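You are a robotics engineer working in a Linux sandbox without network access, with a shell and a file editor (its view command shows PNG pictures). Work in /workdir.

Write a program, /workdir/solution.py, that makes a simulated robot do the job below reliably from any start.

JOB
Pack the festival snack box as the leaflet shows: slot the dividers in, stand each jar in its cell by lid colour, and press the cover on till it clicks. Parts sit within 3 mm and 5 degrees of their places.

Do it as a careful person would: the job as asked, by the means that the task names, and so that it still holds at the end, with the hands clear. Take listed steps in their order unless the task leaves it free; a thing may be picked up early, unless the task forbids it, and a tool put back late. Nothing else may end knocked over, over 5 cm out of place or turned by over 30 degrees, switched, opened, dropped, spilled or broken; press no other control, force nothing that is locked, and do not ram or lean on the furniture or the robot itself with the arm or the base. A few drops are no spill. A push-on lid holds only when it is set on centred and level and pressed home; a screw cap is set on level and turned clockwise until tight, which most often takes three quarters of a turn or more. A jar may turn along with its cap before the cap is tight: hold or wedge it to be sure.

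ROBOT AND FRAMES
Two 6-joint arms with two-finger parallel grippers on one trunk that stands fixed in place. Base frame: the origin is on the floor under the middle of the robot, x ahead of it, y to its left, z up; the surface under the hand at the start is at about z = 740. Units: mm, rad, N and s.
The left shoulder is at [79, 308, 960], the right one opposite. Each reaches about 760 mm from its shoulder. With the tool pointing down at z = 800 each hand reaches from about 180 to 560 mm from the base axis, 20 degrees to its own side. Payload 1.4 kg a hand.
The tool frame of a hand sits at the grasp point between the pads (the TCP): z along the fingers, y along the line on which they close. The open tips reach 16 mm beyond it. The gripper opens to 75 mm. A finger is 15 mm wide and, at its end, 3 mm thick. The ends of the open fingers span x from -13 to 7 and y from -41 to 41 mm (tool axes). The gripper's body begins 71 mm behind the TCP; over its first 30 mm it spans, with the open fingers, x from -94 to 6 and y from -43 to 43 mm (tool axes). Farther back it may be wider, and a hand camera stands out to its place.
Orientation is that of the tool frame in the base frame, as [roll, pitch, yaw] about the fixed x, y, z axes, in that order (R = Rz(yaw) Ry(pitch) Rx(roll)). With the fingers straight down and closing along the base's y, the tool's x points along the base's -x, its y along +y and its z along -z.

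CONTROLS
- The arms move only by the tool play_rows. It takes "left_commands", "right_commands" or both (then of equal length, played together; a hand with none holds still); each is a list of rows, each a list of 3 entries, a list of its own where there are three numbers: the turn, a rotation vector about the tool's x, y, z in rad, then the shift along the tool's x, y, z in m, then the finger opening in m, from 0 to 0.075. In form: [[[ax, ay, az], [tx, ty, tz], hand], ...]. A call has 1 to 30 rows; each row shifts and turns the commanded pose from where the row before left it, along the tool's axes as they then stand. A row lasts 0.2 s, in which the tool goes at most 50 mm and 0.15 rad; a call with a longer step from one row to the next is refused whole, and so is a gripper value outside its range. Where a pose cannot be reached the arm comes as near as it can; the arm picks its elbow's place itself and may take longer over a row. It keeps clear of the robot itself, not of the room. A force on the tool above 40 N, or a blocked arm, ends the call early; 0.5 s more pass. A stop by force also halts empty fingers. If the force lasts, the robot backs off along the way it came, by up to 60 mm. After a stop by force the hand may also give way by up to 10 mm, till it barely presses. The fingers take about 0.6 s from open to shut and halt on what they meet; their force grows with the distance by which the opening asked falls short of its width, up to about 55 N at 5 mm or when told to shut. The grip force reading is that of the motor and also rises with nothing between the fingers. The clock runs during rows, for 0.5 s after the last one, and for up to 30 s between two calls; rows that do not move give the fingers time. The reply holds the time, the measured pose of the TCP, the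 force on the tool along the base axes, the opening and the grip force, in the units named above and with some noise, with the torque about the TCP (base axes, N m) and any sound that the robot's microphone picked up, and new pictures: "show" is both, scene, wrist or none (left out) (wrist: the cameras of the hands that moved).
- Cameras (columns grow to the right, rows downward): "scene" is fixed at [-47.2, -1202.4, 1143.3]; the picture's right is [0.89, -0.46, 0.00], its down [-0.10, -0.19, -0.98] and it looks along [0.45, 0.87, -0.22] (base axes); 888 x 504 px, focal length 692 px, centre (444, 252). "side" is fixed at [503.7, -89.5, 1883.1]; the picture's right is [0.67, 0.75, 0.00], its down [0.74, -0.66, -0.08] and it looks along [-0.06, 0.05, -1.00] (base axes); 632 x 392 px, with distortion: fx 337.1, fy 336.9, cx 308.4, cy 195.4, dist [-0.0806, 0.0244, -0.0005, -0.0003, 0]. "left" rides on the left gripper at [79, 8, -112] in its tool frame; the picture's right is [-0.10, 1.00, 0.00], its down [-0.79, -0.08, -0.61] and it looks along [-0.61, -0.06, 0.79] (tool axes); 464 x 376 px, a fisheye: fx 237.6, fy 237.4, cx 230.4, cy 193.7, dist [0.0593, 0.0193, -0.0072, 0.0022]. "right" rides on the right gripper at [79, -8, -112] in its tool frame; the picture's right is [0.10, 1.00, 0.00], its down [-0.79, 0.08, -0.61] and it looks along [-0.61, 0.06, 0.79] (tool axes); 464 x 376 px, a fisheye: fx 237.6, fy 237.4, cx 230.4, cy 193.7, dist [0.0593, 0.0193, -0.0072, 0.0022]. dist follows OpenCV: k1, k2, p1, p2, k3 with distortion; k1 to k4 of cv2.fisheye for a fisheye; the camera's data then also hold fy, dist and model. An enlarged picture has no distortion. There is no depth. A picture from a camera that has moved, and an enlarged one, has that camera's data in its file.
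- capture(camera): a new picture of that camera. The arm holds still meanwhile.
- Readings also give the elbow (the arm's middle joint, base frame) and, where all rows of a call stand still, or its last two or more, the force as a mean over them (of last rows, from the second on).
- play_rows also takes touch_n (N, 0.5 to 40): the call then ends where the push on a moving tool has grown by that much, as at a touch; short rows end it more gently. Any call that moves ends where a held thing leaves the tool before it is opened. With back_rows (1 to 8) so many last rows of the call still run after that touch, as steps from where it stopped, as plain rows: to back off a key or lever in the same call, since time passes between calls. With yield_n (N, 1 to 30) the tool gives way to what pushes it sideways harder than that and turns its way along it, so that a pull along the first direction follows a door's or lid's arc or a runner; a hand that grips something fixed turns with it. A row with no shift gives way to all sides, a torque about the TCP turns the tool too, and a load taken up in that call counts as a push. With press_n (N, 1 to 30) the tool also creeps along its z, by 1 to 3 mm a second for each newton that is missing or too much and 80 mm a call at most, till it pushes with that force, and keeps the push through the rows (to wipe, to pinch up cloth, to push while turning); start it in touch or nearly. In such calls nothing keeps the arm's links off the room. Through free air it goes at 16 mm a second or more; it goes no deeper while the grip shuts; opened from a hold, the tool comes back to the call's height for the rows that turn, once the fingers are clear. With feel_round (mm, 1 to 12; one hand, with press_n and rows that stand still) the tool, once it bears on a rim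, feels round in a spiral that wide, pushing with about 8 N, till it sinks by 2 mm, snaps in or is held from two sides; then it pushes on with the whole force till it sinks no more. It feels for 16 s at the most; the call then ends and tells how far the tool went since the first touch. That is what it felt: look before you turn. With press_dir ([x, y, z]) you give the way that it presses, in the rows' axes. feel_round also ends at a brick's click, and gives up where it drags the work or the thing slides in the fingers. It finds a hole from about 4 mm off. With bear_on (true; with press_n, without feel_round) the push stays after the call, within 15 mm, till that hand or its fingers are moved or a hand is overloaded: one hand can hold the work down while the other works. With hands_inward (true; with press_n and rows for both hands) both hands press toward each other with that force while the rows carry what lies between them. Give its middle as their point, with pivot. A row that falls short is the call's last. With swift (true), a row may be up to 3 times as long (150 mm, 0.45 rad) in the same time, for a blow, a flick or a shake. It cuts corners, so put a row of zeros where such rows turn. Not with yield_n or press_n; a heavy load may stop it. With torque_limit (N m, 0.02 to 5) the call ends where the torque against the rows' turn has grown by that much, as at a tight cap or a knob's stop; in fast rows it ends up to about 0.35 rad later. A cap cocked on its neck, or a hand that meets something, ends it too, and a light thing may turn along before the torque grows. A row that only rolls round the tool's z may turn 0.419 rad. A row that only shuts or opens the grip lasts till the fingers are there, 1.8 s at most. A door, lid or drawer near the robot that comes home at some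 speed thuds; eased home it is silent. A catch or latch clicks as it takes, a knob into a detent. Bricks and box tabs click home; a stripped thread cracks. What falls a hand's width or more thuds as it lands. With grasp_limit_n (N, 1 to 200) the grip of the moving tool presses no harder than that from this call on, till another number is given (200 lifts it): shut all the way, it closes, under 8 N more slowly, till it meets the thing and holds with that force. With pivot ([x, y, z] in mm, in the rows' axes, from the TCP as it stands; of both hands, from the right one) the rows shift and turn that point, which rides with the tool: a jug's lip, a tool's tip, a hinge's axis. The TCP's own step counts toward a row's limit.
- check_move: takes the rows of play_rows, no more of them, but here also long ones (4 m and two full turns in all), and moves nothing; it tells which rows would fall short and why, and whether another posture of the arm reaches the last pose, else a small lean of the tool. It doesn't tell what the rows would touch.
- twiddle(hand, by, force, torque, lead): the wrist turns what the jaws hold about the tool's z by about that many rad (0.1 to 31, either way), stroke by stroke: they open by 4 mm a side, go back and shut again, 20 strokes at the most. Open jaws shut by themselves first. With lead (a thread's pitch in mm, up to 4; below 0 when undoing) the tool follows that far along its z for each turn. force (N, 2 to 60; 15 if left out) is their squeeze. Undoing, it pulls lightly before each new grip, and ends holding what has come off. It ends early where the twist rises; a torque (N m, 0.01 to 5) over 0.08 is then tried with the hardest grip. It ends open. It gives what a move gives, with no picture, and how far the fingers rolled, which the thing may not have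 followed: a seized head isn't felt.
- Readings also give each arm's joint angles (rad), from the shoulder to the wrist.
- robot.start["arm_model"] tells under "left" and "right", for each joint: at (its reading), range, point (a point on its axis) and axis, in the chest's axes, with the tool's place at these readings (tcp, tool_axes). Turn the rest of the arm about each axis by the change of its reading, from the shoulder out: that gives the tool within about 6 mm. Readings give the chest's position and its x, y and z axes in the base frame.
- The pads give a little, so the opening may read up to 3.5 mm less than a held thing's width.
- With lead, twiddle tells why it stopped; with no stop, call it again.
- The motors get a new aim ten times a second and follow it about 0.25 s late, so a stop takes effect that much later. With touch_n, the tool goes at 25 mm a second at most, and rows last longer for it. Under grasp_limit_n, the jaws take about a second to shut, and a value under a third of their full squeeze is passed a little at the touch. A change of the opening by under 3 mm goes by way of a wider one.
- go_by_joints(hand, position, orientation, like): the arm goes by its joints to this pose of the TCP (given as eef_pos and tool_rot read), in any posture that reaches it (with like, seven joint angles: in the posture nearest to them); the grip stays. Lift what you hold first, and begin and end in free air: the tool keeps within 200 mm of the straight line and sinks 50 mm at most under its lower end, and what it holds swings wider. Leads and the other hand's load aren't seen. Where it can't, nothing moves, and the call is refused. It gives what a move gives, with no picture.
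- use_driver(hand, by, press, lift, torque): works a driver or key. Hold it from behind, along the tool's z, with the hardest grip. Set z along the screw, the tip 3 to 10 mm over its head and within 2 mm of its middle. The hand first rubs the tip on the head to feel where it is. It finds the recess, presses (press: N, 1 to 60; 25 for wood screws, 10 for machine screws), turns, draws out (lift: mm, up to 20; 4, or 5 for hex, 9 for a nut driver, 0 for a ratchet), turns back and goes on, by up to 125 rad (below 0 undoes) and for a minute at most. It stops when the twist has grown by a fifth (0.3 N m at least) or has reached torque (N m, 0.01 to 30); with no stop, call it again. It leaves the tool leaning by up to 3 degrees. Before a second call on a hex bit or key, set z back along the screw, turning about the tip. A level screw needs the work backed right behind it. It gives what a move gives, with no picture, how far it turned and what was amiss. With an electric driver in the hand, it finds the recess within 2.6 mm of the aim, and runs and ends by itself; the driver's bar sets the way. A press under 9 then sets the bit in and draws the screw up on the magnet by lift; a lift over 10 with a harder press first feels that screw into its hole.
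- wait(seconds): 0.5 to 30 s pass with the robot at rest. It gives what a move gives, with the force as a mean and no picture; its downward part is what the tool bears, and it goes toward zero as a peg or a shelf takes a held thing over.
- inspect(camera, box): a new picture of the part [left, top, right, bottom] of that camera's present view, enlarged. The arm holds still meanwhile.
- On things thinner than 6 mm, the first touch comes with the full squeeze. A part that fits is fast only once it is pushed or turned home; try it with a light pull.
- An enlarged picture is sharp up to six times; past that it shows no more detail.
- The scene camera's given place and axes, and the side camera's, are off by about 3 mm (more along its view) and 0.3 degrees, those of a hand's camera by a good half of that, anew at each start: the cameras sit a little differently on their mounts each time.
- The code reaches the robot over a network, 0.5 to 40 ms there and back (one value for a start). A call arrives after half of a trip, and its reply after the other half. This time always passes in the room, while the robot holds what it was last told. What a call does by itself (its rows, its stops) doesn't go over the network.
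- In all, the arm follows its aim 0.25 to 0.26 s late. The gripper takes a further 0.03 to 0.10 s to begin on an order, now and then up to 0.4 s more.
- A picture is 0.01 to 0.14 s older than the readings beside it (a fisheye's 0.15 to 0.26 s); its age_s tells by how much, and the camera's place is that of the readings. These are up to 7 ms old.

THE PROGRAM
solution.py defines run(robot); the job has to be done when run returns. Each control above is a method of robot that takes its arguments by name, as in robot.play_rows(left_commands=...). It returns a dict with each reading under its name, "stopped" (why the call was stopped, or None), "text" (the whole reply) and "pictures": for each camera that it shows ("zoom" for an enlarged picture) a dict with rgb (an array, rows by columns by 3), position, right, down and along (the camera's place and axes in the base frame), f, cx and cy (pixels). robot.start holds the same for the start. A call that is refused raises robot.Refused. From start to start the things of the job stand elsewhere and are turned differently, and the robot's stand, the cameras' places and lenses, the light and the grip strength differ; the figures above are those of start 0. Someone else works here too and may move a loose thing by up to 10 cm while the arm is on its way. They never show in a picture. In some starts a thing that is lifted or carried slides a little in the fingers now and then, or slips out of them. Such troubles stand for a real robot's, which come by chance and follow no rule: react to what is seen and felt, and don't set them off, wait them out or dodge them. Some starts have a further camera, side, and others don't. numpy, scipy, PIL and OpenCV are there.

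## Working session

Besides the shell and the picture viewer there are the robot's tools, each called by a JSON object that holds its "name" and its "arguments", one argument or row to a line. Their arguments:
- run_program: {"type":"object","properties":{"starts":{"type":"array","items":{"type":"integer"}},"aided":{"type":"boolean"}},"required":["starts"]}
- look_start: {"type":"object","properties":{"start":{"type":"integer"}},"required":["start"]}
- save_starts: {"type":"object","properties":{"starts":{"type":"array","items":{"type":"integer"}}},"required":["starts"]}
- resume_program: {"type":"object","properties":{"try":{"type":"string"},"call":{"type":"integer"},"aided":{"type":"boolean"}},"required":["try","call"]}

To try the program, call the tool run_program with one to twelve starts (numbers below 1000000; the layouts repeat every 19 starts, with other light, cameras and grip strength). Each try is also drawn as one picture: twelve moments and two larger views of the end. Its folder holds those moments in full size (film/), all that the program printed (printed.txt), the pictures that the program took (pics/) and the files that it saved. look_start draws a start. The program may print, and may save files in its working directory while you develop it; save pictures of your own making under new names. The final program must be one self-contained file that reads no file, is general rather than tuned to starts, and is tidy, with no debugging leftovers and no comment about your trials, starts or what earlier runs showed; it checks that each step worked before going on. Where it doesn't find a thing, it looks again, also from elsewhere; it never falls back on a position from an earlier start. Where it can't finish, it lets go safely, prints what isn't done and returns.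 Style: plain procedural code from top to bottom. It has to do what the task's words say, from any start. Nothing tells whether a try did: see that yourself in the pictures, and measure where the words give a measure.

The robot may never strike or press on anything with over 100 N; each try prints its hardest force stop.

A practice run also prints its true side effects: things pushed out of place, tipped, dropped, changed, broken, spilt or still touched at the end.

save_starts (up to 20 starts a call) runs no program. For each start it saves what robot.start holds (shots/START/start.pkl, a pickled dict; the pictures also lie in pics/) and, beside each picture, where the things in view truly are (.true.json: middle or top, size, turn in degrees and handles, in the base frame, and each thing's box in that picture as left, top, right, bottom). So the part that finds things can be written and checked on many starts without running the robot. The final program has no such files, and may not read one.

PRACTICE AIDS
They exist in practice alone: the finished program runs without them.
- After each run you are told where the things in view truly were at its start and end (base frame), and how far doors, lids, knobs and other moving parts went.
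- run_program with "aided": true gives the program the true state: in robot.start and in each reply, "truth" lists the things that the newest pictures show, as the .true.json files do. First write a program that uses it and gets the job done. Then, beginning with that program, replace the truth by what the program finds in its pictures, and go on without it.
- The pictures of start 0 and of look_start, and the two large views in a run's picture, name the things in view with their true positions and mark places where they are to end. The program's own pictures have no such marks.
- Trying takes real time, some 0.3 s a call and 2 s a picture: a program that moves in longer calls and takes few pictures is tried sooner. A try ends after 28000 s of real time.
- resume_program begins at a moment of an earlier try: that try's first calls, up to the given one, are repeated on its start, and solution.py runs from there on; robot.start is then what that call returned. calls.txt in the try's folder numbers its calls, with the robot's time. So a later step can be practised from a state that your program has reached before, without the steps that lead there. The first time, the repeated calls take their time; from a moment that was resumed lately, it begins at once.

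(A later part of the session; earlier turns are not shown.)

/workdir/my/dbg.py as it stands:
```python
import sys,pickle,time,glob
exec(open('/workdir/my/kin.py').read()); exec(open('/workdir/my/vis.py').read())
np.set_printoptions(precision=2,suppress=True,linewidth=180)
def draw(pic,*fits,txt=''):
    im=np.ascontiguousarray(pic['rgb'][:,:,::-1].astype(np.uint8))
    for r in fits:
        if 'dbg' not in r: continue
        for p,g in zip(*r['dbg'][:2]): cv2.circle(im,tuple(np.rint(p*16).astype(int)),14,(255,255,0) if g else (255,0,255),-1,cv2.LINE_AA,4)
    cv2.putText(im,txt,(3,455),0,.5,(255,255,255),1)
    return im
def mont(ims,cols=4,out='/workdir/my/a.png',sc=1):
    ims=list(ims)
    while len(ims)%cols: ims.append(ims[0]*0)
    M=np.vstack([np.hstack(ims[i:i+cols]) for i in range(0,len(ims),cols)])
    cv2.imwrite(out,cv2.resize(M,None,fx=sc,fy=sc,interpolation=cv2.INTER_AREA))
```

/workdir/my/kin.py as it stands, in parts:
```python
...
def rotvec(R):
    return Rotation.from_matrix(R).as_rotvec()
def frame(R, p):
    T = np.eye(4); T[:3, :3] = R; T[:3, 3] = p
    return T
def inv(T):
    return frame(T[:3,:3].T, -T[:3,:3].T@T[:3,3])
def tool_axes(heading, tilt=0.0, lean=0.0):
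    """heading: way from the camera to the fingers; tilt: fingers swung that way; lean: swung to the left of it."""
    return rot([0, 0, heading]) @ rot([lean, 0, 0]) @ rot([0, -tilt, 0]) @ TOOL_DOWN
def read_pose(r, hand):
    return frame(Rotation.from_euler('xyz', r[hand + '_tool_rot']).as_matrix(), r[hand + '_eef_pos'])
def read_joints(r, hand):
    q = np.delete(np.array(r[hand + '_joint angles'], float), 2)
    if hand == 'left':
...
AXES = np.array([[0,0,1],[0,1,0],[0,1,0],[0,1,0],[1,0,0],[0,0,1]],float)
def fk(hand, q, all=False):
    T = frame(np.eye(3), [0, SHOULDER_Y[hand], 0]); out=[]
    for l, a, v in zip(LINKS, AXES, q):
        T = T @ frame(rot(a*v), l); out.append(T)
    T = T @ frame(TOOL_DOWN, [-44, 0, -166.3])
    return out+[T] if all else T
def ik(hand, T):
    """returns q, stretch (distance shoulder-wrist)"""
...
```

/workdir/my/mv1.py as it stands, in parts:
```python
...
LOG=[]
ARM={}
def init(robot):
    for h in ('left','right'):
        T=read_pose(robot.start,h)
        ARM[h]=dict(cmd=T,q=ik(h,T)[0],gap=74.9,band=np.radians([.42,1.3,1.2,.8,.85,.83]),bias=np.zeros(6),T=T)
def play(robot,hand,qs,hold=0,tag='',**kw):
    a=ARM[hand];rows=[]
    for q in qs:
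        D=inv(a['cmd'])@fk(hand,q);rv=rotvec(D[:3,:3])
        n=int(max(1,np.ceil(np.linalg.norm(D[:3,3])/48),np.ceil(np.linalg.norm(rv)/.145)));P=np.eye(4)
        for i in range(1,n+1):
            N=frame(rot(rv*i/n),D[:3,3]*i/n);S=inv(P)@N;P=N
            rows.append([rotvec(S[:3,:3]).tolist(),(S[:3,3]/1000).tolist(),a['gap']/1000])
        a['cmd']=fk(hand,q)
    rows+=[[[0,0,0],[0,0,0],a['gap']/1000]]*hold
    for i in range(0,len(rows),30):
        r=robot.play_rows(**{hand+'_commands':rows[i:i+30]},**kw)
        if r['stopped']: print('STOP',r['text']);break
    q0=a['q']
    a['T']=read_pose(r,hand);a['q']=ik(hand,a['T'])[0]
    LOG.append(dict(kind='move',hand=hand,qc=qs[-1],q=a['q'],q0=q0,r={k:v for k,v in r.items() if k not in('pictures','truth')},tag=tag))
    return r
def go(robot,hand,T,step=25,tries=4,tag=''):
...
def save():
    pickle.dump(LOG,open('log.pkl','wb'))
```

```bash
cd /workdir
cat >> my/kin.py <<'E'
def jacobian(hand, q, point=(0, 0, 0)):
    F = fk(hand, q, True); p = F[-1][:3, :3] @ point + F[-1][:3, 3]
    return np.array([np.r_[np.cross(T[:3,:3] @ a, p - T[:3,3]), T[:3,:3] @ a] for T, a in zip(F, AXES)]).T
def fused(r, hand):
    q = read_joints(r, hand); J = jacobian(hand, q)[:3]
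    return q + J.T @ np.linalg.solve(J @ J.T + np.eye(3) * (0.1/0.0007)**2, r[hand+'_eef_pos'] - fk(hand, q)[:3, 3])
E
sed -i "s/a\['T'\]=read_pose(r,hand);a\['q'\]=ik(hand,a\['T'\])\[0\]/a['q']=fused(r,hand);a['T']=fk(hand,a['q'])/" my/mv1.py
cat > my/e5.py <<'E'
def run(robot):
    init(robot)
    L=[t['centre'] for t in robot.start['truth'] if t['name']=='long divider']
    B=np.array([min(l[0] for l in L)+175,L[0][1],752.])
    h='left';a=ARM[h]
    T=frame(tool_axes(-.5,.4),B+[0,0,100])
    go(robot,h,T,tries=0)
    q0=ik(h,T)[0];b=np.radians([.4,1.55,1.05,.9,.8,.83]);bias=np.radians([0,-.3,-.3,0,0,0])
    rng=np.random.default_rng(1)
    alt=lambda a,b,n:np.linspace(a,b,n)*(-1)**np.arange(n)
    for name,amps,m in (('d1',alt(1.7,.9,8),[0,0,0,1,1,1]),('d2',alt(2.2,1.0,12),[0,0,0,1,1,1]),('d3',alt(2.2,1.0,12),[1,0,0,1,1,1]),('d4',np.repeat(alt(1.4,.7,6),2),[1,0,0,1,1,1])):
        for i in range(14):
            m=np.array(m)
            q=np.where(m,q0+rng.uniform(-1,1,6)*b*.5,a['q'])
            play(robot,h,[a['q']+bias]+[q+bias+s*b*m for s in amps]+[q+bias],tag=name);LOG[-1]['want']=q
    for js in ([0],[1],[2],[3,4,5]):
      for i in range(36):
        m=np.zeros(6);m[js]=1
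        amp=m*np.sign(q0-a['q']+rng.normal(size=6)*b*.5)*rng.uniform(1.0,2.3,6)*b
        q=a['q']+bias
        play(robot,h,[q+amp,q],tag='p');LOG[-1]['amp']=amp
    # what a stop does to the commanded pose
    go(robot,h,frame(tool_axes(-.5,.4),B+[0,0,45]),tries=0);a['gap']=0
    play(robot,h,[a['q']+bias],hold=3)
    q1=a['q']+bias;T=fk(h,q1)
    for k in range(1,16):
        r=play(robot,h,[ik(h,frame(T[:3,:3],T[:3,3]-[0,0,6*k]))[0]],hold=2,tag='press')
        print(k,a['T'][:3,3],np.degrees(LOG[-1]['qc']-a['q']),r['left_mean force'],r['left_wrist_torque'])
    save()
E
cat my/kin.py my/mv1.py my/e5.py > solution.py
```

```text
(no output)
```

{"name": "run_program", "arguments": {
  "starts": [12],
  "aided": true
}}

```text
start 12: the program ran to its end; ended at 330 s after 218 calls; force stops 0; side effects: gift base is still touched; picture: runs/007_start12/film.png
truly, at the start (base frame, mm): long divider middle [342.0, 50.0, 766.0], turned -90.0 degrees; long divider middle [380.0, 50.0, 766.0], turned -90.0 degrees; short divider middle [332.0, 330.0, 766.0], turned -90.0 degrees; short divider middle [367.0, 330.0, 766.0], turned -90.0 degrees; short divider middle [402.0, 330.0, 766.0], turned -90.0 degrees; boondi jar middle [462.0, -275.0, 778.0], turned -90.0 degrees; laddu jar middle [631.0, -121.0, 778.0], turned -120.0 degrees; murukku jar middle [382.0, -191.0, 778.0], turned 62.0 degrees; chegodi jar middle [624.0, -291.0, 778.0], turned 38.0 degrees; murukku jar middle [462.0, -125.0, 778.0], turned -90.0 degrees; chegodi jar middle [327.0, -353.0, 778.0], turned 101.0 degrees; chegodi jar middle [594.0, -192.0, 778.0], turned 22.0 degrees; murukku jar middle [473.0, -339.0, 778.0], turned 82.0 degrees; chegodi jar middle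 [372.0, -125.0, 778.0], turned -90.0 degrees; murukku jar middle [598.0, -370.0, 778.0], turned 159.0 degrees; laddu jar middle [404.0, -300.0, 778.0], turned -96.0 degrees
truly, at the end (base frame, mm): long divider middle [342.0, 50.0, 766.0], turned -90.0 degrees; long divider middle [380.0, 50.0, 766.0], turned -90.0 degrees; short divider middle [332.0, 330.0, 766.0], turned -90.0 degrees; short divider middle [367.0, 330.0, 766.0], turned -90.0 degrees; short divider middle [402.0, 330.0, 766.0], turned -90.0 degrees; boondi jar middle [462.0, -275.0, 778.0], turned -90.0 degrees; laddu jar middle [631.0, -121.0, 778.0], turned -120.0 degrees; murukku jar middle [382.0, -191.0, 778.0], turned 62.0 degrees; chegodi jar middle [624.0, -291.0, 778.0], turned 38.0 degrees; murukku jar middle [462.0, -125.0, 778.0], turned -90.0 degrees; chegodi jar middle [327.0, -353.0, 778.0], turned 101.0 degrees; chegodi jar middle [594.0, -192.0, 778.0], turned 22.0 degrees; murukku jar middle [473.0, -339.0, 778.0], turned 82.0 degrees; chegodi jar middle [372.0, -125.0, 778.0], turned -90.0 degrees; murukku jar middle [598.0, -370.0, 778.0], turned 159.0 degrees; laddu jar middle [404.0, -300.0, 778.0], turned -96.0 degrees
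 left 0 4.2 err [ 1.7  -0.24  2.5 ] e [-0.13 -0.27  1.06 -0.73  0.22  0.04] lead [ 0.29  1.03 -0.14 -1.53 -0.63 -0.79] 466
 left 0 312.2 err [-3.37  3.62 -3.85] e [-0.16  0.09 -0.94  0.09  0.02  0.2 ] lead [ 0.26  1.39  0.26 -0.71 -0.83  1.03] 454
1 [514.18  53.49 793.73] [ 0.03  0.19  0.15 -0.97 -0.03  0.01] [-0.7, 0.2, 0.27] [0.01, 0.05, 0.0]
2 [518.61  50.7  794.24] [ 0.06  0.74  0.39 -0.44 -0.02  0.  ] [-0.04, -0.54, 0.58] [0.03, 0.05, 0.01]
3 [521.08  49.69 794.  ] [ 0.03  1.25  0.67 -0.58 -0.03  0.01] [0.0, -0.23, 1.51] [0.0, 0.03, 0.02]
4 [520.21  50.09 785.42] [ 0.06  0.83  0.97 -0.96 -0.08  0.  ] [-0.87, 0.38, 1.14] [0.03, 0.08, 0.02]
5 [521.95  48.61 780.69] [ 0.1   0.79  1.27 -0.85 -0.06  0.  ] [-0.03, 0.2, 0.95] [0.0, 0.05, 0.01]
6 [523.01  48.03 777.71] [ 0.1   1.06  1.44 -1.04 -0.06  0.  ] [-0.22, 0.16, 2.55] [-0.03, 0.09, 0.0]
7 [523.05  47.9  777.29] [ 0.1   1.67  1.64 -1.83 -0.06 -0.11] [-1.14, 0.37, 6.13] [0.01, 0.08, 0.0]
8 [522.96  47.46 777.  ] [ 0.16  2.32  1.8  -2.6  -0.08 -0.11] [-2.24, 0.98, 8.0] [0.01, 0.1, -0.01]
9 [522.98  47.59 776.48] [ 0.15  2.96  1.93 -3.39 -0.08 -0.11] [-2.87, 1.28, 10.17] [0.01, 0.07, 0.04]
10 [523.21  48.11 776.19] [ 0.08  3.65  2.02 -4.17 -0.07 -0.11] [-2.73, 1.71, 12.16] [0.07, 0.17, 0.0]
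11 [523.17  47.98 775.63] [ 0.09  4.32  2.09 -4.91 -0.07 -0.11] [-4.55, 2.1, 13.73] [0.08, 0.14, 0.0]
12 [523.26  47.8  775.09] [ 0.1   5.    2.11 -5.58 -0.06 -0.11] [-6.08, 2.84, 15.81] [0.09, 0.2, 0.02]
13 [523.5   47.96 774.63] [ 0.08  5.71  2.11 -6.27 -0.07 -0.11] [-7.05, 3.46, 18.05] [0.1, 0.22, -0.01]
14 [523.46  47.93 774.11] [ 0.08  6.45  2.05 -6.94 -0.07 -0.11] [-8.55, 4.55, 20.93] [0.09, 0.21, 0.07]
15 [523.61  47.91 773.62] [ 0.08  7.15  2.05 -7.65 -0.07 -0.11] [-10.19, 5.2, 23.81] [0.1, 0.22, 0.03]
```

```bash
cd /workdir; cat > my/m7.py <<'E'
import sys; sys.path.insert(0,'my')
from kin import *
import pickle,cv2,glob
np.set_printoptions(precision=2,suppress=True,linewidth=160)
im=np.full((2*320,3*320,3),255,np.uint8)
L=pickle.load(open(sorted(glob.glob('runs/*/log.pkl'))[-1],'rb'))
M=[m for m in L if m['kind']=='move' and m['tag']=='p'];b=np.radians([.4,1.55,1.05,.9,.8,.83])
for j in range(6):
    o=np.array([j%3*320+160,j//3*320+160]);k=60
    for g in range(-2,3):
        cv2.line(im,tuple(o+[g*k,-150]),tuple(o+[g*k,150]),(220,220,220) if g else (0,0,0));cv2.line(im,tuple(o+[-150,g*k]),tuple(o+[150,g*k]),(220,220,220) if g else (0,0,0))
    for m in M: cv2.circle(im,tuple((o+[m['amp'][j]/b[j]*k,-k*2*np.degrees(m['q']-m['q0'])[j]]).astype(int)),2,(255,0,0),-1)
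cv2.imwrite('my/a.png',im)
for t in ('d1','d2','d3','d4'):
    M=[m for m in L if m['kind']=='move' and m['tag']==t]
    e=np.degrees([m['q']-m.get('want',m['qc']) for m in M]); p=np.array([fk('left',m['q'])[:3,3]-fk('left',m.get('want',m['qc']))[:3,3] for m in M])
    print(t,e.mean(0),e.std(0),p.mean(0),p.std(0))
for m in [m for m in L if m['tag']=='press'][::2]:
    J=jacobian('left',m['q']);tau=J.T@np.r_[np.array(m['r']['left_mean force'])/1000,m['r']['left_wrist_torque']]
    print(tau,-tau/(m['qc']-m['q']))
E
python3 my/m7.py
```

```text
d1 [-0.01 -0.01 -0.05  0.36  0.19 -0.04] [0.06 0.02 0.09 0.29 0.16 0.15] [-0.86  1.03  0.01] [0.91 0.74 0.46]
d2 [-0.02 -0.01 -0.23  0.34  0.27 -0.03] [0.06 0.02 0.32 0.22 0.08 0.07] [0.04 0.72 1.  ] [1.1  0.87 1.65]
d3 [-0.03 -0.01  0.07 -0.17  0.22  0.  ] [0.07 0.02 0.2  0.21 0.12 0.15] [ 0.5   0.13 -0.12] [0.91 0.74 0.99]
d4 [-0.05 -0.01  0.3  -0.61  0.2  -0.06] [0.07 0.03 0.26 0.19 0.09 0.09] [ 1.01 -0.42 -0.92] [0.82 0.93 1.24]
[-0.08  0.03  0.2   0.2  -0.04  0.01] [ 152.33   -9.88  -78.89   12.16  -85.41 -101.79]
[-0.09 -0.75 -0.45 -0.09 -0.04  0.03] [ 143.9    34.62   38.59   -8.68  -83.93 -274.33]
[ 0.09 -0.41 -0.19  0.02  0.01  0.01] [ -52.54   30.14    8.64    1.19    9.06 -654.74]
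[-0.12 -2.82 -1.32 -0.01 -0.06  0.02] [ 64.32  96.54  46.04  -0.25 -56.16  10.46]
[-0.09 -4.52 -1.85  0.21 -0.04  0.06] [ 36.25  87.38  54.86   3.49 -27.91  29.8 ]
[-0.17 -5.88 -2.16  0.53 -0.04  0.01] [109.66  78.06  59.23   6.23 -38.43   5.55]
[-0.18 -7.47 -2.37  1.03 -0.06  0.01] [135.1   74.95  64.32   9.39 -52.44   4.9 ]
[-0.13 -9.72 -2.83  1.54 -0.04  0.04] [ 95.38  77.84  79.24  11.51 -31.8   22.67]
```

View /workdir/my/a.png

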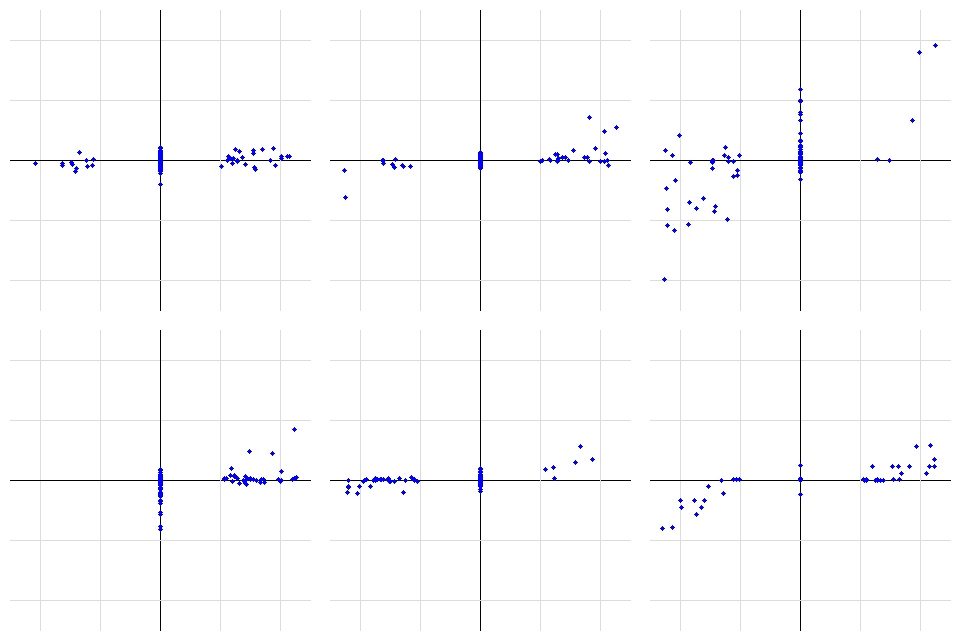

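```bash
cd /workdir && cat > my/m12.py <<'E'
import sys; sys.path.insert(0,'my')
from kin import *
import pickle,cv2,glob
np.set_printoptions(precision=2,suppress=True,linewidth=200)
L=pickle.load(open('runs/007_start12/log.pkl','rb'))
M=[m for m in L if m['kind']=='move']
D=[m for m in M if m['tag'][0]=='d']
for j in (2,3,4): print(np.degrees([m['q'][j]-m['want'][j] for m in D]))
for m in M[56:200:9]: print(np.degrees(m['q']),m['r']['left_force'],m['r']['left_wrist_torque'])
# force reading against lead
for run in ('004_start12','005_start12'):
  L=pickle.load(open(f'runs/{run}/log.pkl','rb'));M=[m for m in L if m['kind']=='move' and m['hand']=='left' and m['tag'] in('go','fix','tri')]
  for lam in (0.01,0.05,.1,.15,.2,.3):
   for ell in (.05,.1,.3,1):
    A=[];y=[]
    for m in M:
        J=jacobian('left',m['q']);J[:3]/=1000;J[3:]*=ell
        G=J@np.linalg.inv(J.T@J+lam**2*np.eye(6))
        A.append(-G[:3]*(m['qc']-m['q']));y.append(m['r']['left_force'])
    A=np.vstack(A);y=np.ravel(y);k=np.linalg.lstsq(A,y,rcond=None)[0]
    if (y-A@k).std()<.85: print(run,lam,ell,k,y.std().round(2),(y-A@k).std().round(2))
E
python3 my/m12.py
```

```text
Traceback (most recent call last):
  File "/workdir/my/m12.py", line 7, in <module>
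    D=[m for m in M if m['tag'][0]=='d']
                       ~~~~~~~~^^^
IndexError: string index out of range
```

```bash
cd /workdir && sed -i "s/m\['tag'\]\[0\]=='d'/m['tag'][:1]=='d'/" my/m12.py; python3 my/m12.py
```

```text
[-0.17  0.02  0.04  0.05 -0.08  0.   -0.02 -0.25 -0.02  0.02 -0.02 -0.   -0.13 -0.11 -0.27 -0.   -0.03 -0.62 -0.26  0.01 -0.02 -0.04 -0.03  0.02 -0.5   0.03 -0.46 -1.12 -0.04 -0.14 -0.01 -0.05 -0.24
 -0.07  0.44  0.23  0.18  0.08  0.05  0.37 -0.09  0.32  0.45  0.74 -0.12  0.71  0.2   0.    0.01  0.2   0.52  0.22  0.27  0.11  0.6   0.37]
[ 0.38  0.34 -0.02  0.09  0.24 -0.08  0.53  0.53  0.31  0.23  0.35  0.3   1.03  0.83  0.63  0.61  0.34  0.69  0.4   0.27  0.43  0.15  0.01  0.11  0.26  0.14  0.13  0.6  -0.04  0.04 -0.23 -0.01  0.2
  0.06 -0.03 -0.3  -0.35 -0.41 -0.38 -0.5  -0.09 -0.33 -0.55 -0.52 -0.4  -0.92 -0.61 -0.38 -0.33 -0.68 -0.78 -0.54 -0.9  -0.63 -0.86 -0.42]
[ 0.15 -0.03  0.45  0.18  0.37  0.04  0.19  0.27  0.36  0.1   0.25  0.39 -0.03 -0.04  0.28  0.31  0.17  0.27  0.3   0.16  0.14  0.25  0.2   0.35  0.38  0.41  0.27  0.25  0.29  0.13  0.37  0.05  0.28
  0.18  0.16  0.37  0.44  0.19  0.17  0.06  0.37  0.09 -0.02  0.16  0.3   0.22  0.13  0.17  0.23  0.24  0.18  0.27  0.06  0.3   0.34  0.18]
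[-28.8   48.71 -25.22 -47.05   0.02   0.29] [2.2, -0.5, 0.6] [0.01, -0.01, 0.0]
[-28.66  48.7  -25.17 -47.06   0.03   0.28] [-0.7, -0.1, -0.3] [0.0, 0.01, 0.01]
[-28.72  48.68 -25.18 -47.16   0.01   0.29] [1.9, -1.1, 0.2] [0.02, 0.02, 0.01]
[-28.78  48.62 -25.08 -47.21   0.03   0.28] [1.2, -1.3, -0.2] [0.0, 0.01, -0.02]
[-28.86  48.65 -25.07 -47.22   0.11   0.29] [0.5, -0.1, -0.2] [0.0, 0.02, -0.02]
[-28.83  48.6  -23.2  -48.7    0.12   0.29] [0.2, -0.7, -0.5] [0.0, 0.01, 0.01]
[-28.8   48.3  -22.29 -49.1    0.13   0.28] [-1.2, 0.8, -0.8] [0.0, 0.01, -0.03]
[-28.78  48.51 -22.02 -49.43   0.14   0.28] [-1.6, 0.5, -0.9] [0.01, -0.06, -0.04]
[-28.89  49.13 -21.91 -49.43   0.12   0.29] [1.0, -0.3, 0.2] [-0.03, 0.01, -0.01]
[-28.91  49.1  -23.02 -49.61   0.11   0.29] [0.4, -0.3, 0.3] [0.01, -0.03, 0.02]
[-28.97  49.04 -25.92 -49.84   0.19   0.28] [-1.0, 1.5, -0.7] [-0.04, -0.02, -0.02]
[-28.9   49.   -25.62 -50.2    0.18   0.29] [0.4, -0.3, 0.1] [-0.03, 0.01, -0.01]
[-28.92  48.97 -25.6  -50.51   0.17   0.29] [-2.8, 0.2, -0.1] [-0.03, -0.04, 0.01]
[-28.84  48.96 -25.82 -49.64   0.41  -0.28] [-0.6, 0.1, -0.4] [-0.02, -0.01, -0.02]
[-28.82  48.91 -25.8  -49.43   0.58  -0.29] [-0.6, -1.3, -0.4] [0.0, -0.01, -0.02]
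[-29.02  48.93 -25.69 -49.38   0.58  -0.17] [-0.4, -0.2, 0.0] [-0.05, -0.01, -0.02]
```

```bash
cd /workdir && cat > my/e6.py <<'E'
import re
def probe(robot,h,tag):
    a=ARM[h];out=[]
    for P in ([900,-150,900],[520,50,100],[520,50,1600],[900,600,900],[100,-600,900]):
        d=(inv(a['cmd'])@np.r_[P,1])[:3]/1000
        t=robot.check_move(left_commands=[[rotvec(a['cmd'][:3,:3].T@tool_axes(-.5,.4)).tolist(),d.tolist(),.07]])['text']
        out.append(re.findall(r'short by ([\d.]+)',t))
    print(tag,out)
def run(robot):
    init(robot)
    L=[t['centre'] for t in robot.start['truth'] if t['name']=='long divider']
    B=np.array([min(l[0] for l in L)+175,L[0][1],752.])
    h='left';a=ARM[h]
    T=frame(tool_axes(-.5,.4),B+[0,0,100])
    go(robot,h,T,tries=0);probe(robot,h,'first')
    q0=ik(h,T)[0];b=np.radians([.4,1.55,1.05,.9,.8,.83]);bias=np.radians([0,-.3,-.3,0,0,0])
    rng=np.random.default_rng(1)
    alt=lambda a,b,n:np.linspace(a,b,n)*(-1)**np.arange(n)
    for name,amps,m in (('d1',alt(1.7,.9,8),[0,0,0,1,1,1]),('d2',alt(2.2,1.0,12),[0,0,0,1,1,1]),('d3',alt(2.2,1.0,12),[1,0,0,1,1,1])):
        for i in range(14):
            m=np.array(m)
            q=np.where(m,q0+rng.uniform(-1,1,6)*b*.5,a['q'])
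            play(robot,h,[a['q']+bias]+[q+bias+s*b*m for s in amps]+[q+bias],tag=name);LOG[-1]['want']=q
            if i%7==6: probe(robot,h,name+str(np.degrees(a['q']-q)))
    T=a['cmd']
    r=robot.go_by_joints(hand=h,position=T[:3,3].tolist(),orientation=Rotation.from_matrix(T[:3,:3]).as_euler('xyz').tolist())
    probe(robot,h,'gbj')
    a['gap']=0;go(robot,h,frame(tool_axes(-.5,.4),B+[0,0,45]),tries=0);probe(robot,h,'low')
    T=a['cmd']
    r=play(robot,h,[ik(h,frame(T[:3,:3],T[:3,3]-[0,0,4*k]))[0] for k in range(1,16)],touch_n=4)
    a['cmd']=read_pose(r,h);probe(robot,h,'stop')
    r=play(robot,h,[a['q']],hold=3);print(r['left_eef_pos'],r['left_force']);probe(robot,h,'stop')
    save()
E
sed -i "s/print('STOP',r\['text'\])/print('STOP',r['stopped'],r[hand+'_eef_pos'],r[hand+'_force'])/" my/mv1.py
cat my/kin.py my/mv1.py my/e6.py > solution.py
```

```text
(no output)
```

{"name": "run_program", "arguments": {
  "starts": [12],
  "aided": true
}}

```text
start 12: the program ran to its end; ended at 140 s after 102 calls; force stops 0; side effects: gift base is still touched; picture: runs/008_start12/film.png
truly, at the start (base frame, mm): long divider middle [342.0, 50.0, 766.0], turned -90.0 degrees; long divider middle [380.0, 50.0, 766.0], turned -90.0 degrees; short divider middle [332.0, 330.0, 766.0], turned -90.0 degrees; short divider middle [367.0, 330.0, 766.0], turned -90.0 degrees; short divider middle [402.0, 330.0, 766.0], turned -90.0 degrees; boondi jar middle [462.0, -275.0, 778.0], turned -90.0 degrees; laddu jar middle [631.0, -121.0, 778.0], turned -120.0 degrees; murukku jar middle [382.0, -191.0, 778.0], turned 62.0 degrees; chegodi jar middle [624.0, -291.0, 778.0], turned 38.0 degrees; murukku jar middle [462.0, -125.0, 778.0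], turned -90.0 degrees; chegodi jar middle [327.0, -353.0, 778.0], turned 101.0 degrees; chegodi jar middle [594.0, -192.0, 778.0], turned 22.0 degrees; murukku jar middle [473.0, -339.0, 778.0], turned 82.0 degrees; chegodi jar middle [372.0, -125.0, 778.0], turned -90.0 degrees; murukku jar middle [598.0, -370.0, 778.0], turned 159.0 degrees; laddu jar middle [404.0, -300.0, 778.0], turned -96.0 degrees
truly, at the end (base frame, mm): long divider middle [342.0, 50.0, 766.0], turned -90.0 degrees; long divider middle [380.0, 50.0, 766.0], turned -90.0 degrees; short divider middle [332.0, 330.0, 766.0], turned -90.0 degrees; short divider middle [367.0, 330.0, 766.0], turned -90.0 degrees; short divider middle [402.0, 330.0, 766.0], turned -90.0 degrees; boondi jar middle [462.0, -275.0, 778.0], turned -90.0 degrees; laddu jar middle [631.0, -121.0, 778.0], turned -120.0 degrees; murukku jar middle [382.0, -191.0, 778.0], turned 62.0 degrees; chegodi jar middle [624.0, -291.0, 778.0], turned 38.0 degrees; murukku jar middle [462.0, -125.0, 778.0], turned -90.0 degrees; chegodi jar middle [327.0, -353.0, 778.0], turned 101.0 degrees; chegodi jar middle [594.0, -192.0, 778.0], turned 22.0 degrees; murukku jar middle [473.0, -339.0, 778.0], turned 82.0 degrees; chegodi jar middle [372.0, -125.0, 778.0], turned -90.0 degrees; murukku jar middle [598.0, -370.0, 778.0], turned 159.0 degrees; laddu jar middle [404.0, -300.0, 778.0], turned -96.0 degrees
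 left 0 4.2 err [ 1.7  -0.24  2.5 ] e [-0.13 -0.27  1.06 -0.73  0.22  0.04] lead [ 0.29  1.03 -0.14 -1.53 -0.63 -0.79] 466
first [['381.0'], ['368.0'], ['629.0'], ['502.0'], ['510.0']]
d1[ 0.04 -0.01  0.01  0.71  0.17 -0.04] [['379.0'], ['367.0'], ['624.0'], ['503.0'], ['519.0']]
d1[ 0.14 -0.   -0.42  0.77  0.07  0.09] [['376.0'], ['366.0'], ['622.0'], ['504.0'], ['517.0']]
d2[ 0.04 -0.01 -0.01  0.43  0.21  0.08] [['370.0'], ['371.0'], ['621.0'], ['512.0'], ['528.0']]
d2[-0.08 -0.03 -1.26  0.67  0.24  0.01] [['367.0'], ['374.0'], ['620.0'], ['520.0'], ['533.0']]
d3[-0.18 -0.09  0.26  0.12  0.17  0.29] [['354.0'], ['375.0'], ['613.0'], ['529.0'], ['548.0']]
d3[-0.13  0.03  0.34 -0.29  0.19  0.24] [['356.0'], ['374.0'], ['610.0'], ['526.0'], ['545.0']]
gbj [['356.0'], ['374.0'], ['611.0'], ['526.0'], ['545.0']]
 left 0 136.0 err [-3.44  1.74 -0.36] e [-0.07  0.64 -1.22  0.3   0.24 -0.14] lead [ 0.35  1.94 -0.02 -0.5  -0.61  0.69] 454
low [['388.0'], ['363.0'], ['618.0'], ['477.0'], ['489.0']]
STOP stopped in row 9 (left hand): the force on the tool changed by as much as was asked; the commanded pose now lies on the row's line, as far along as the tool got [515.2, 50.0, 778.5] [-0.9, 0.8, 3.2]
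stop [['383.0'], ['364.0'], ['615.0'], ['476.0'], ['489.0']]
[515.3, 50.2, 778.7] [-0.7, -1.1, 0.3]
stop [['383.0'], ['364.0'], ['614.0'], ['474.0'], ['489.0']]
```

```bash
cd /workdir && ls -la . my runs && cat my/kin.py
```

```text
.:
total 40
drwxr-xr-x  7 agent agent 4096 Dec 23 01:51 .
drwxr-xr-x 22 root  root  4096 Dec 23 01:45 ..
drwxr-xr-x  2 agent agent 4096 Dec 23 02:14 my
drwxr-xr-x  2 agent agent 4096 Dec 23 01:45 pics
drwxr-xr-x 10 agent agent 4096 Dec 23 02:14 runs
drwxr-xr-x 22 agent agent 4096 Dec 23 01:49 shots
-rw-r--r--  1 agent agent 7302 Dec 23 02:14 solution.py
drwxr-xr-x  3 agent agent 4096 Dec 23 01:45 start0

my:
total 13904
drwxr-xr-x 2 agent agent    4096 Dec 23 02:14 .
drwxr-xr-x 7 agent agent    4096 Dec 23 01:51 ..
-rw-r--r-- 1 agent agent   36291 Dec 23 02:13 a.png
-rw-r--r-- 1 agent agent 1247551 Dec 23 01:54 b.png
-rw-r--r-- 1 agent agent 2021242 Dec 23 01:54 c.png
-rw-r--r-- 1 agent agent 3742589 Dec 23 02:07 cal.pkl
-rw-r--r-- 1 agent agent     800 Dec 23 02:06 dbg.py
-rw-r--r-- 1 agent agent    1369 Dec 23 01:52 e1.py
-rw-r--r-- 1 agent agent    1759 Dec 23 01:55 e2.py
-rw-r--r-- 1 agent agent    1283 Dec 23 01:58 e3.py
-rw-r--r-- 1 agent agent     931 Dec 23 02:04 e4.py
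-rw-r--r-- 1 agent agent    1518 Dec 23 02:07 e5.py
-rw-r--r-- 1 agent agent    1802 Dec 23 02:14 e6.py
-rw-r--r-- 1 agent agent    2674 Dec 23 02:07 kin.py
-rw-r--r-- 1 agent agent     900 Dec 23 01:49 m1.py
-rw-r--r-- 1 agent agent   25467 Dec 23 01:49 m1.txt
-rw-r--r-- 1 agent agent    1324 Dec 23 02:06 m10.py
-rw-r--r-- 1 agent agent    1918 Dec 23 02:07 m11.py
-rw-r--r-- 1 agent agent    1087 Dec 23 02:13 m12.py
-rw-r--r-- 1 agent agent     654 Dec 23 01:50 m2.py
-rw-r--r-- 1 agent agent     676 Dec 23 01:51 m3.py
-rw-r--r-- 1 agent agent    1070 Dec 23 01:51 m4.py
-rw-r--r-- 1 agent agent     335 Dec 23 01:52 m5.py
-rw-r--r-- 1 agent agent    1182 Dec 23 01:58 m6.py
-rw-r--r-- 1 agent agent    1253 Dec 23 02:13 m7.py
-rw-r--r-- 1 agent agent    1234 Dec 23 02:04 m8.py
-rw-r--r-- 1 agent agent    1215 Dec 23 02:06 m9.py
-rw-r--r-- 1 agent agent     567 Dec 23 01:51 mont.py
-rw-r--r-- 1 agent agent    1798 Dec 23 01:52 mv0.py
-rw-r--r-- 1 agent agent    2826 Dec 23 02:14 mv1.py
-rw-r--r-- 1 agent agent 2118010 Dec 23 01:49 scenes0.png
-rw-r--r-- 1 agent agent 2170451 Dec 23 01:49 scenes12.png
-rw-r--r-- 1 agent agent  637601 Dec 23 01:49 scenes18.png
-rw-r--r-- 1 agent agent 2107663 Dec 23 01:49 scenes6.png
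-rw-r--r-- 1 agent agent   10985 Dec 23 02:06 vis.py

runs:
total 40
drwxr-xr-x 10 agent agent 4096 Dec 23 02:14 .
drwxr-xr-x  7 agent agent 4096 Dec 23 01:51 ..
drwxr-xr-x  4 agent agent 4096 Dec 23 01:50 002_start8
drwxr-xr-x  4 agent agent 4096 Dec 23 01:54 003_start8
drwxr-xr-x  4 agent agent 4096 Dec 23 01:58 004_start12
drwxr-xr-x  4 agent agent 4096 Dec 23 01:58 004_start8
drwxr-xr-x  4 agent agent 4096 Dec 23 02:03 005_start12
drwxr-xr-x  4 agent agent 4096 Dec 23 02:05 006_start18
drwxr-xr-x  4 agent agent 4096 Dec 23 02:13 007_start12
drwxr-xr-x  4 agent agent 4096 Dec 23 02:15 008_start12
import numpy as np
from scipy.spatial.transform import Rotation

SHOULDER_Y = {'left': 300.0, 'right': -300.0}
FOREARM = np.hypot(245.0, 60.0)
FOREARM_KINK = np.arctan2(60.0, 245.0)
TOOL_DOWN = np.diag([-1.0, 1.0, -1.0])

def rot(v):
    return Rotation.from_rotvec(np.array(v,float)).as_matrix()
def rotvec(R):
    return Rotation.from_matrix(R).as_rotvec()
def frame(R, p):
    T = np.eye(4); T[:3, :3] = R; T[:3, 3] = p
    return T
def inv(T):
    return frame(T[:3,:3].T, -T[:3,:3].T@T[:3,3])
def tool_axes(heading, tilt=0.0, lean=0.0):
    """heading: way from the camera to the fingers; tilt: fingers swung that way; lean: swung to the left of it."""
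    return rot([0, 0, heading]) @ rot([lean, 0, 0]) @ rot([0, -tilt, 0]) @ TOOL_DOWN
def read_pose(r, hand):
    return frame(Rotation.from_euler('xyz', r[hand + '_tool_rot']).as_matrix(), r[hand + '_eef_pos'])
def read_joints(r, hand):
    q = np.delete(np.array(r[hand + '_joint angles'], float), 2)
    if hand == 'left':
        return np.array([-q[0], q[1], q[2]-np.pi/2, q[3]-np.pi/2, q[4]-np.pi/2, q[5]])
    return np.array([q[0], q[1], q[2]-np.pi/2, q[3]-np.pi/2, np.pi/2-q[4], -q[5]])
LINKS = np.array([[60,0,960],[20,0,0],[0,0,264],[245,0,60],[0,0,-74],[0,0,0]],float)
AXES = np.array([[0,0,1],[0,1,0],[0,1,0],[0,1,0],[1,0,0],[0,0,1]],float)
def fk(hand, q, all=False):
    T = frame(np.eye(3), [0, SHOULDER_Y[hand], 0]); out=[]
    for l, a, v in zip(LINKS, AXES, q):
        T = T @ frame(rot(a*v), l); out.append(T)
    T = T @ frame(TOOL_DOWN, [-44, 0, -166.3])
    return out+[T] if all else T
def ik(hand, T):
    """returns q, stretch (distance shoulder-wrist)"""
    w = (T @ [-44, 0, -166.3, 1])[:3] - [60, SHOULDER_Y[hand], 960]
    q0 = np.arctan2(w[1], w[0])
    M = rot([0, 0, -q0]) @ T[:3, :3] @ TOOL_DOWN
    pitch, q4, q5 = Rotation.from_matrix(M).as_euler('YXZ')
    r = np.hypot(w[0], w[1]) - 20 + 74*np.sin(pitch); z = w[2] + 74*np.cos(pitch)
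    d = np.hypot(r, z); e = min(d, 264+FOREARM-1e-6)
    a = np.arccos(np.clip((264**2+e*e-FOREARM**2)/(2*264*e),-1,1)); b = np.arccos(np.clip((FOREARM**2+e*e-264**2)/(2*FOREARM*e),-1,1))
    el = np.arctan2(z, r)
    q1 = np.pi/2 - el - a
    fore = b - el + FOREARM_KINK
    return np.array([q0, q1, fore-q1, pitch-fore, q4, q5]), d
def jacobian(hand, q, point=(0, 0, 0)):
    F = fk(hand, q, True); p = F[-1][:3, :3] @ point + F[-1][:3, 3]
    return np.array([np.r_[np.cross(T[:3,:3] @ a, p - T[:3,3]), T[:3,:3] @ a] for T, a in zip(F, AXES)]).T
def fused(r, hand):
    q = read_joints(r, hand); J = jacobian(hand, q)[:3]
    return q + J.T @ np.linalg.solve(J @ J.T + np.eye(3) * (0.1/0.0007)**2, r[hand+'_eef_pos'] - fk(hand, q)[:3, 3])
```

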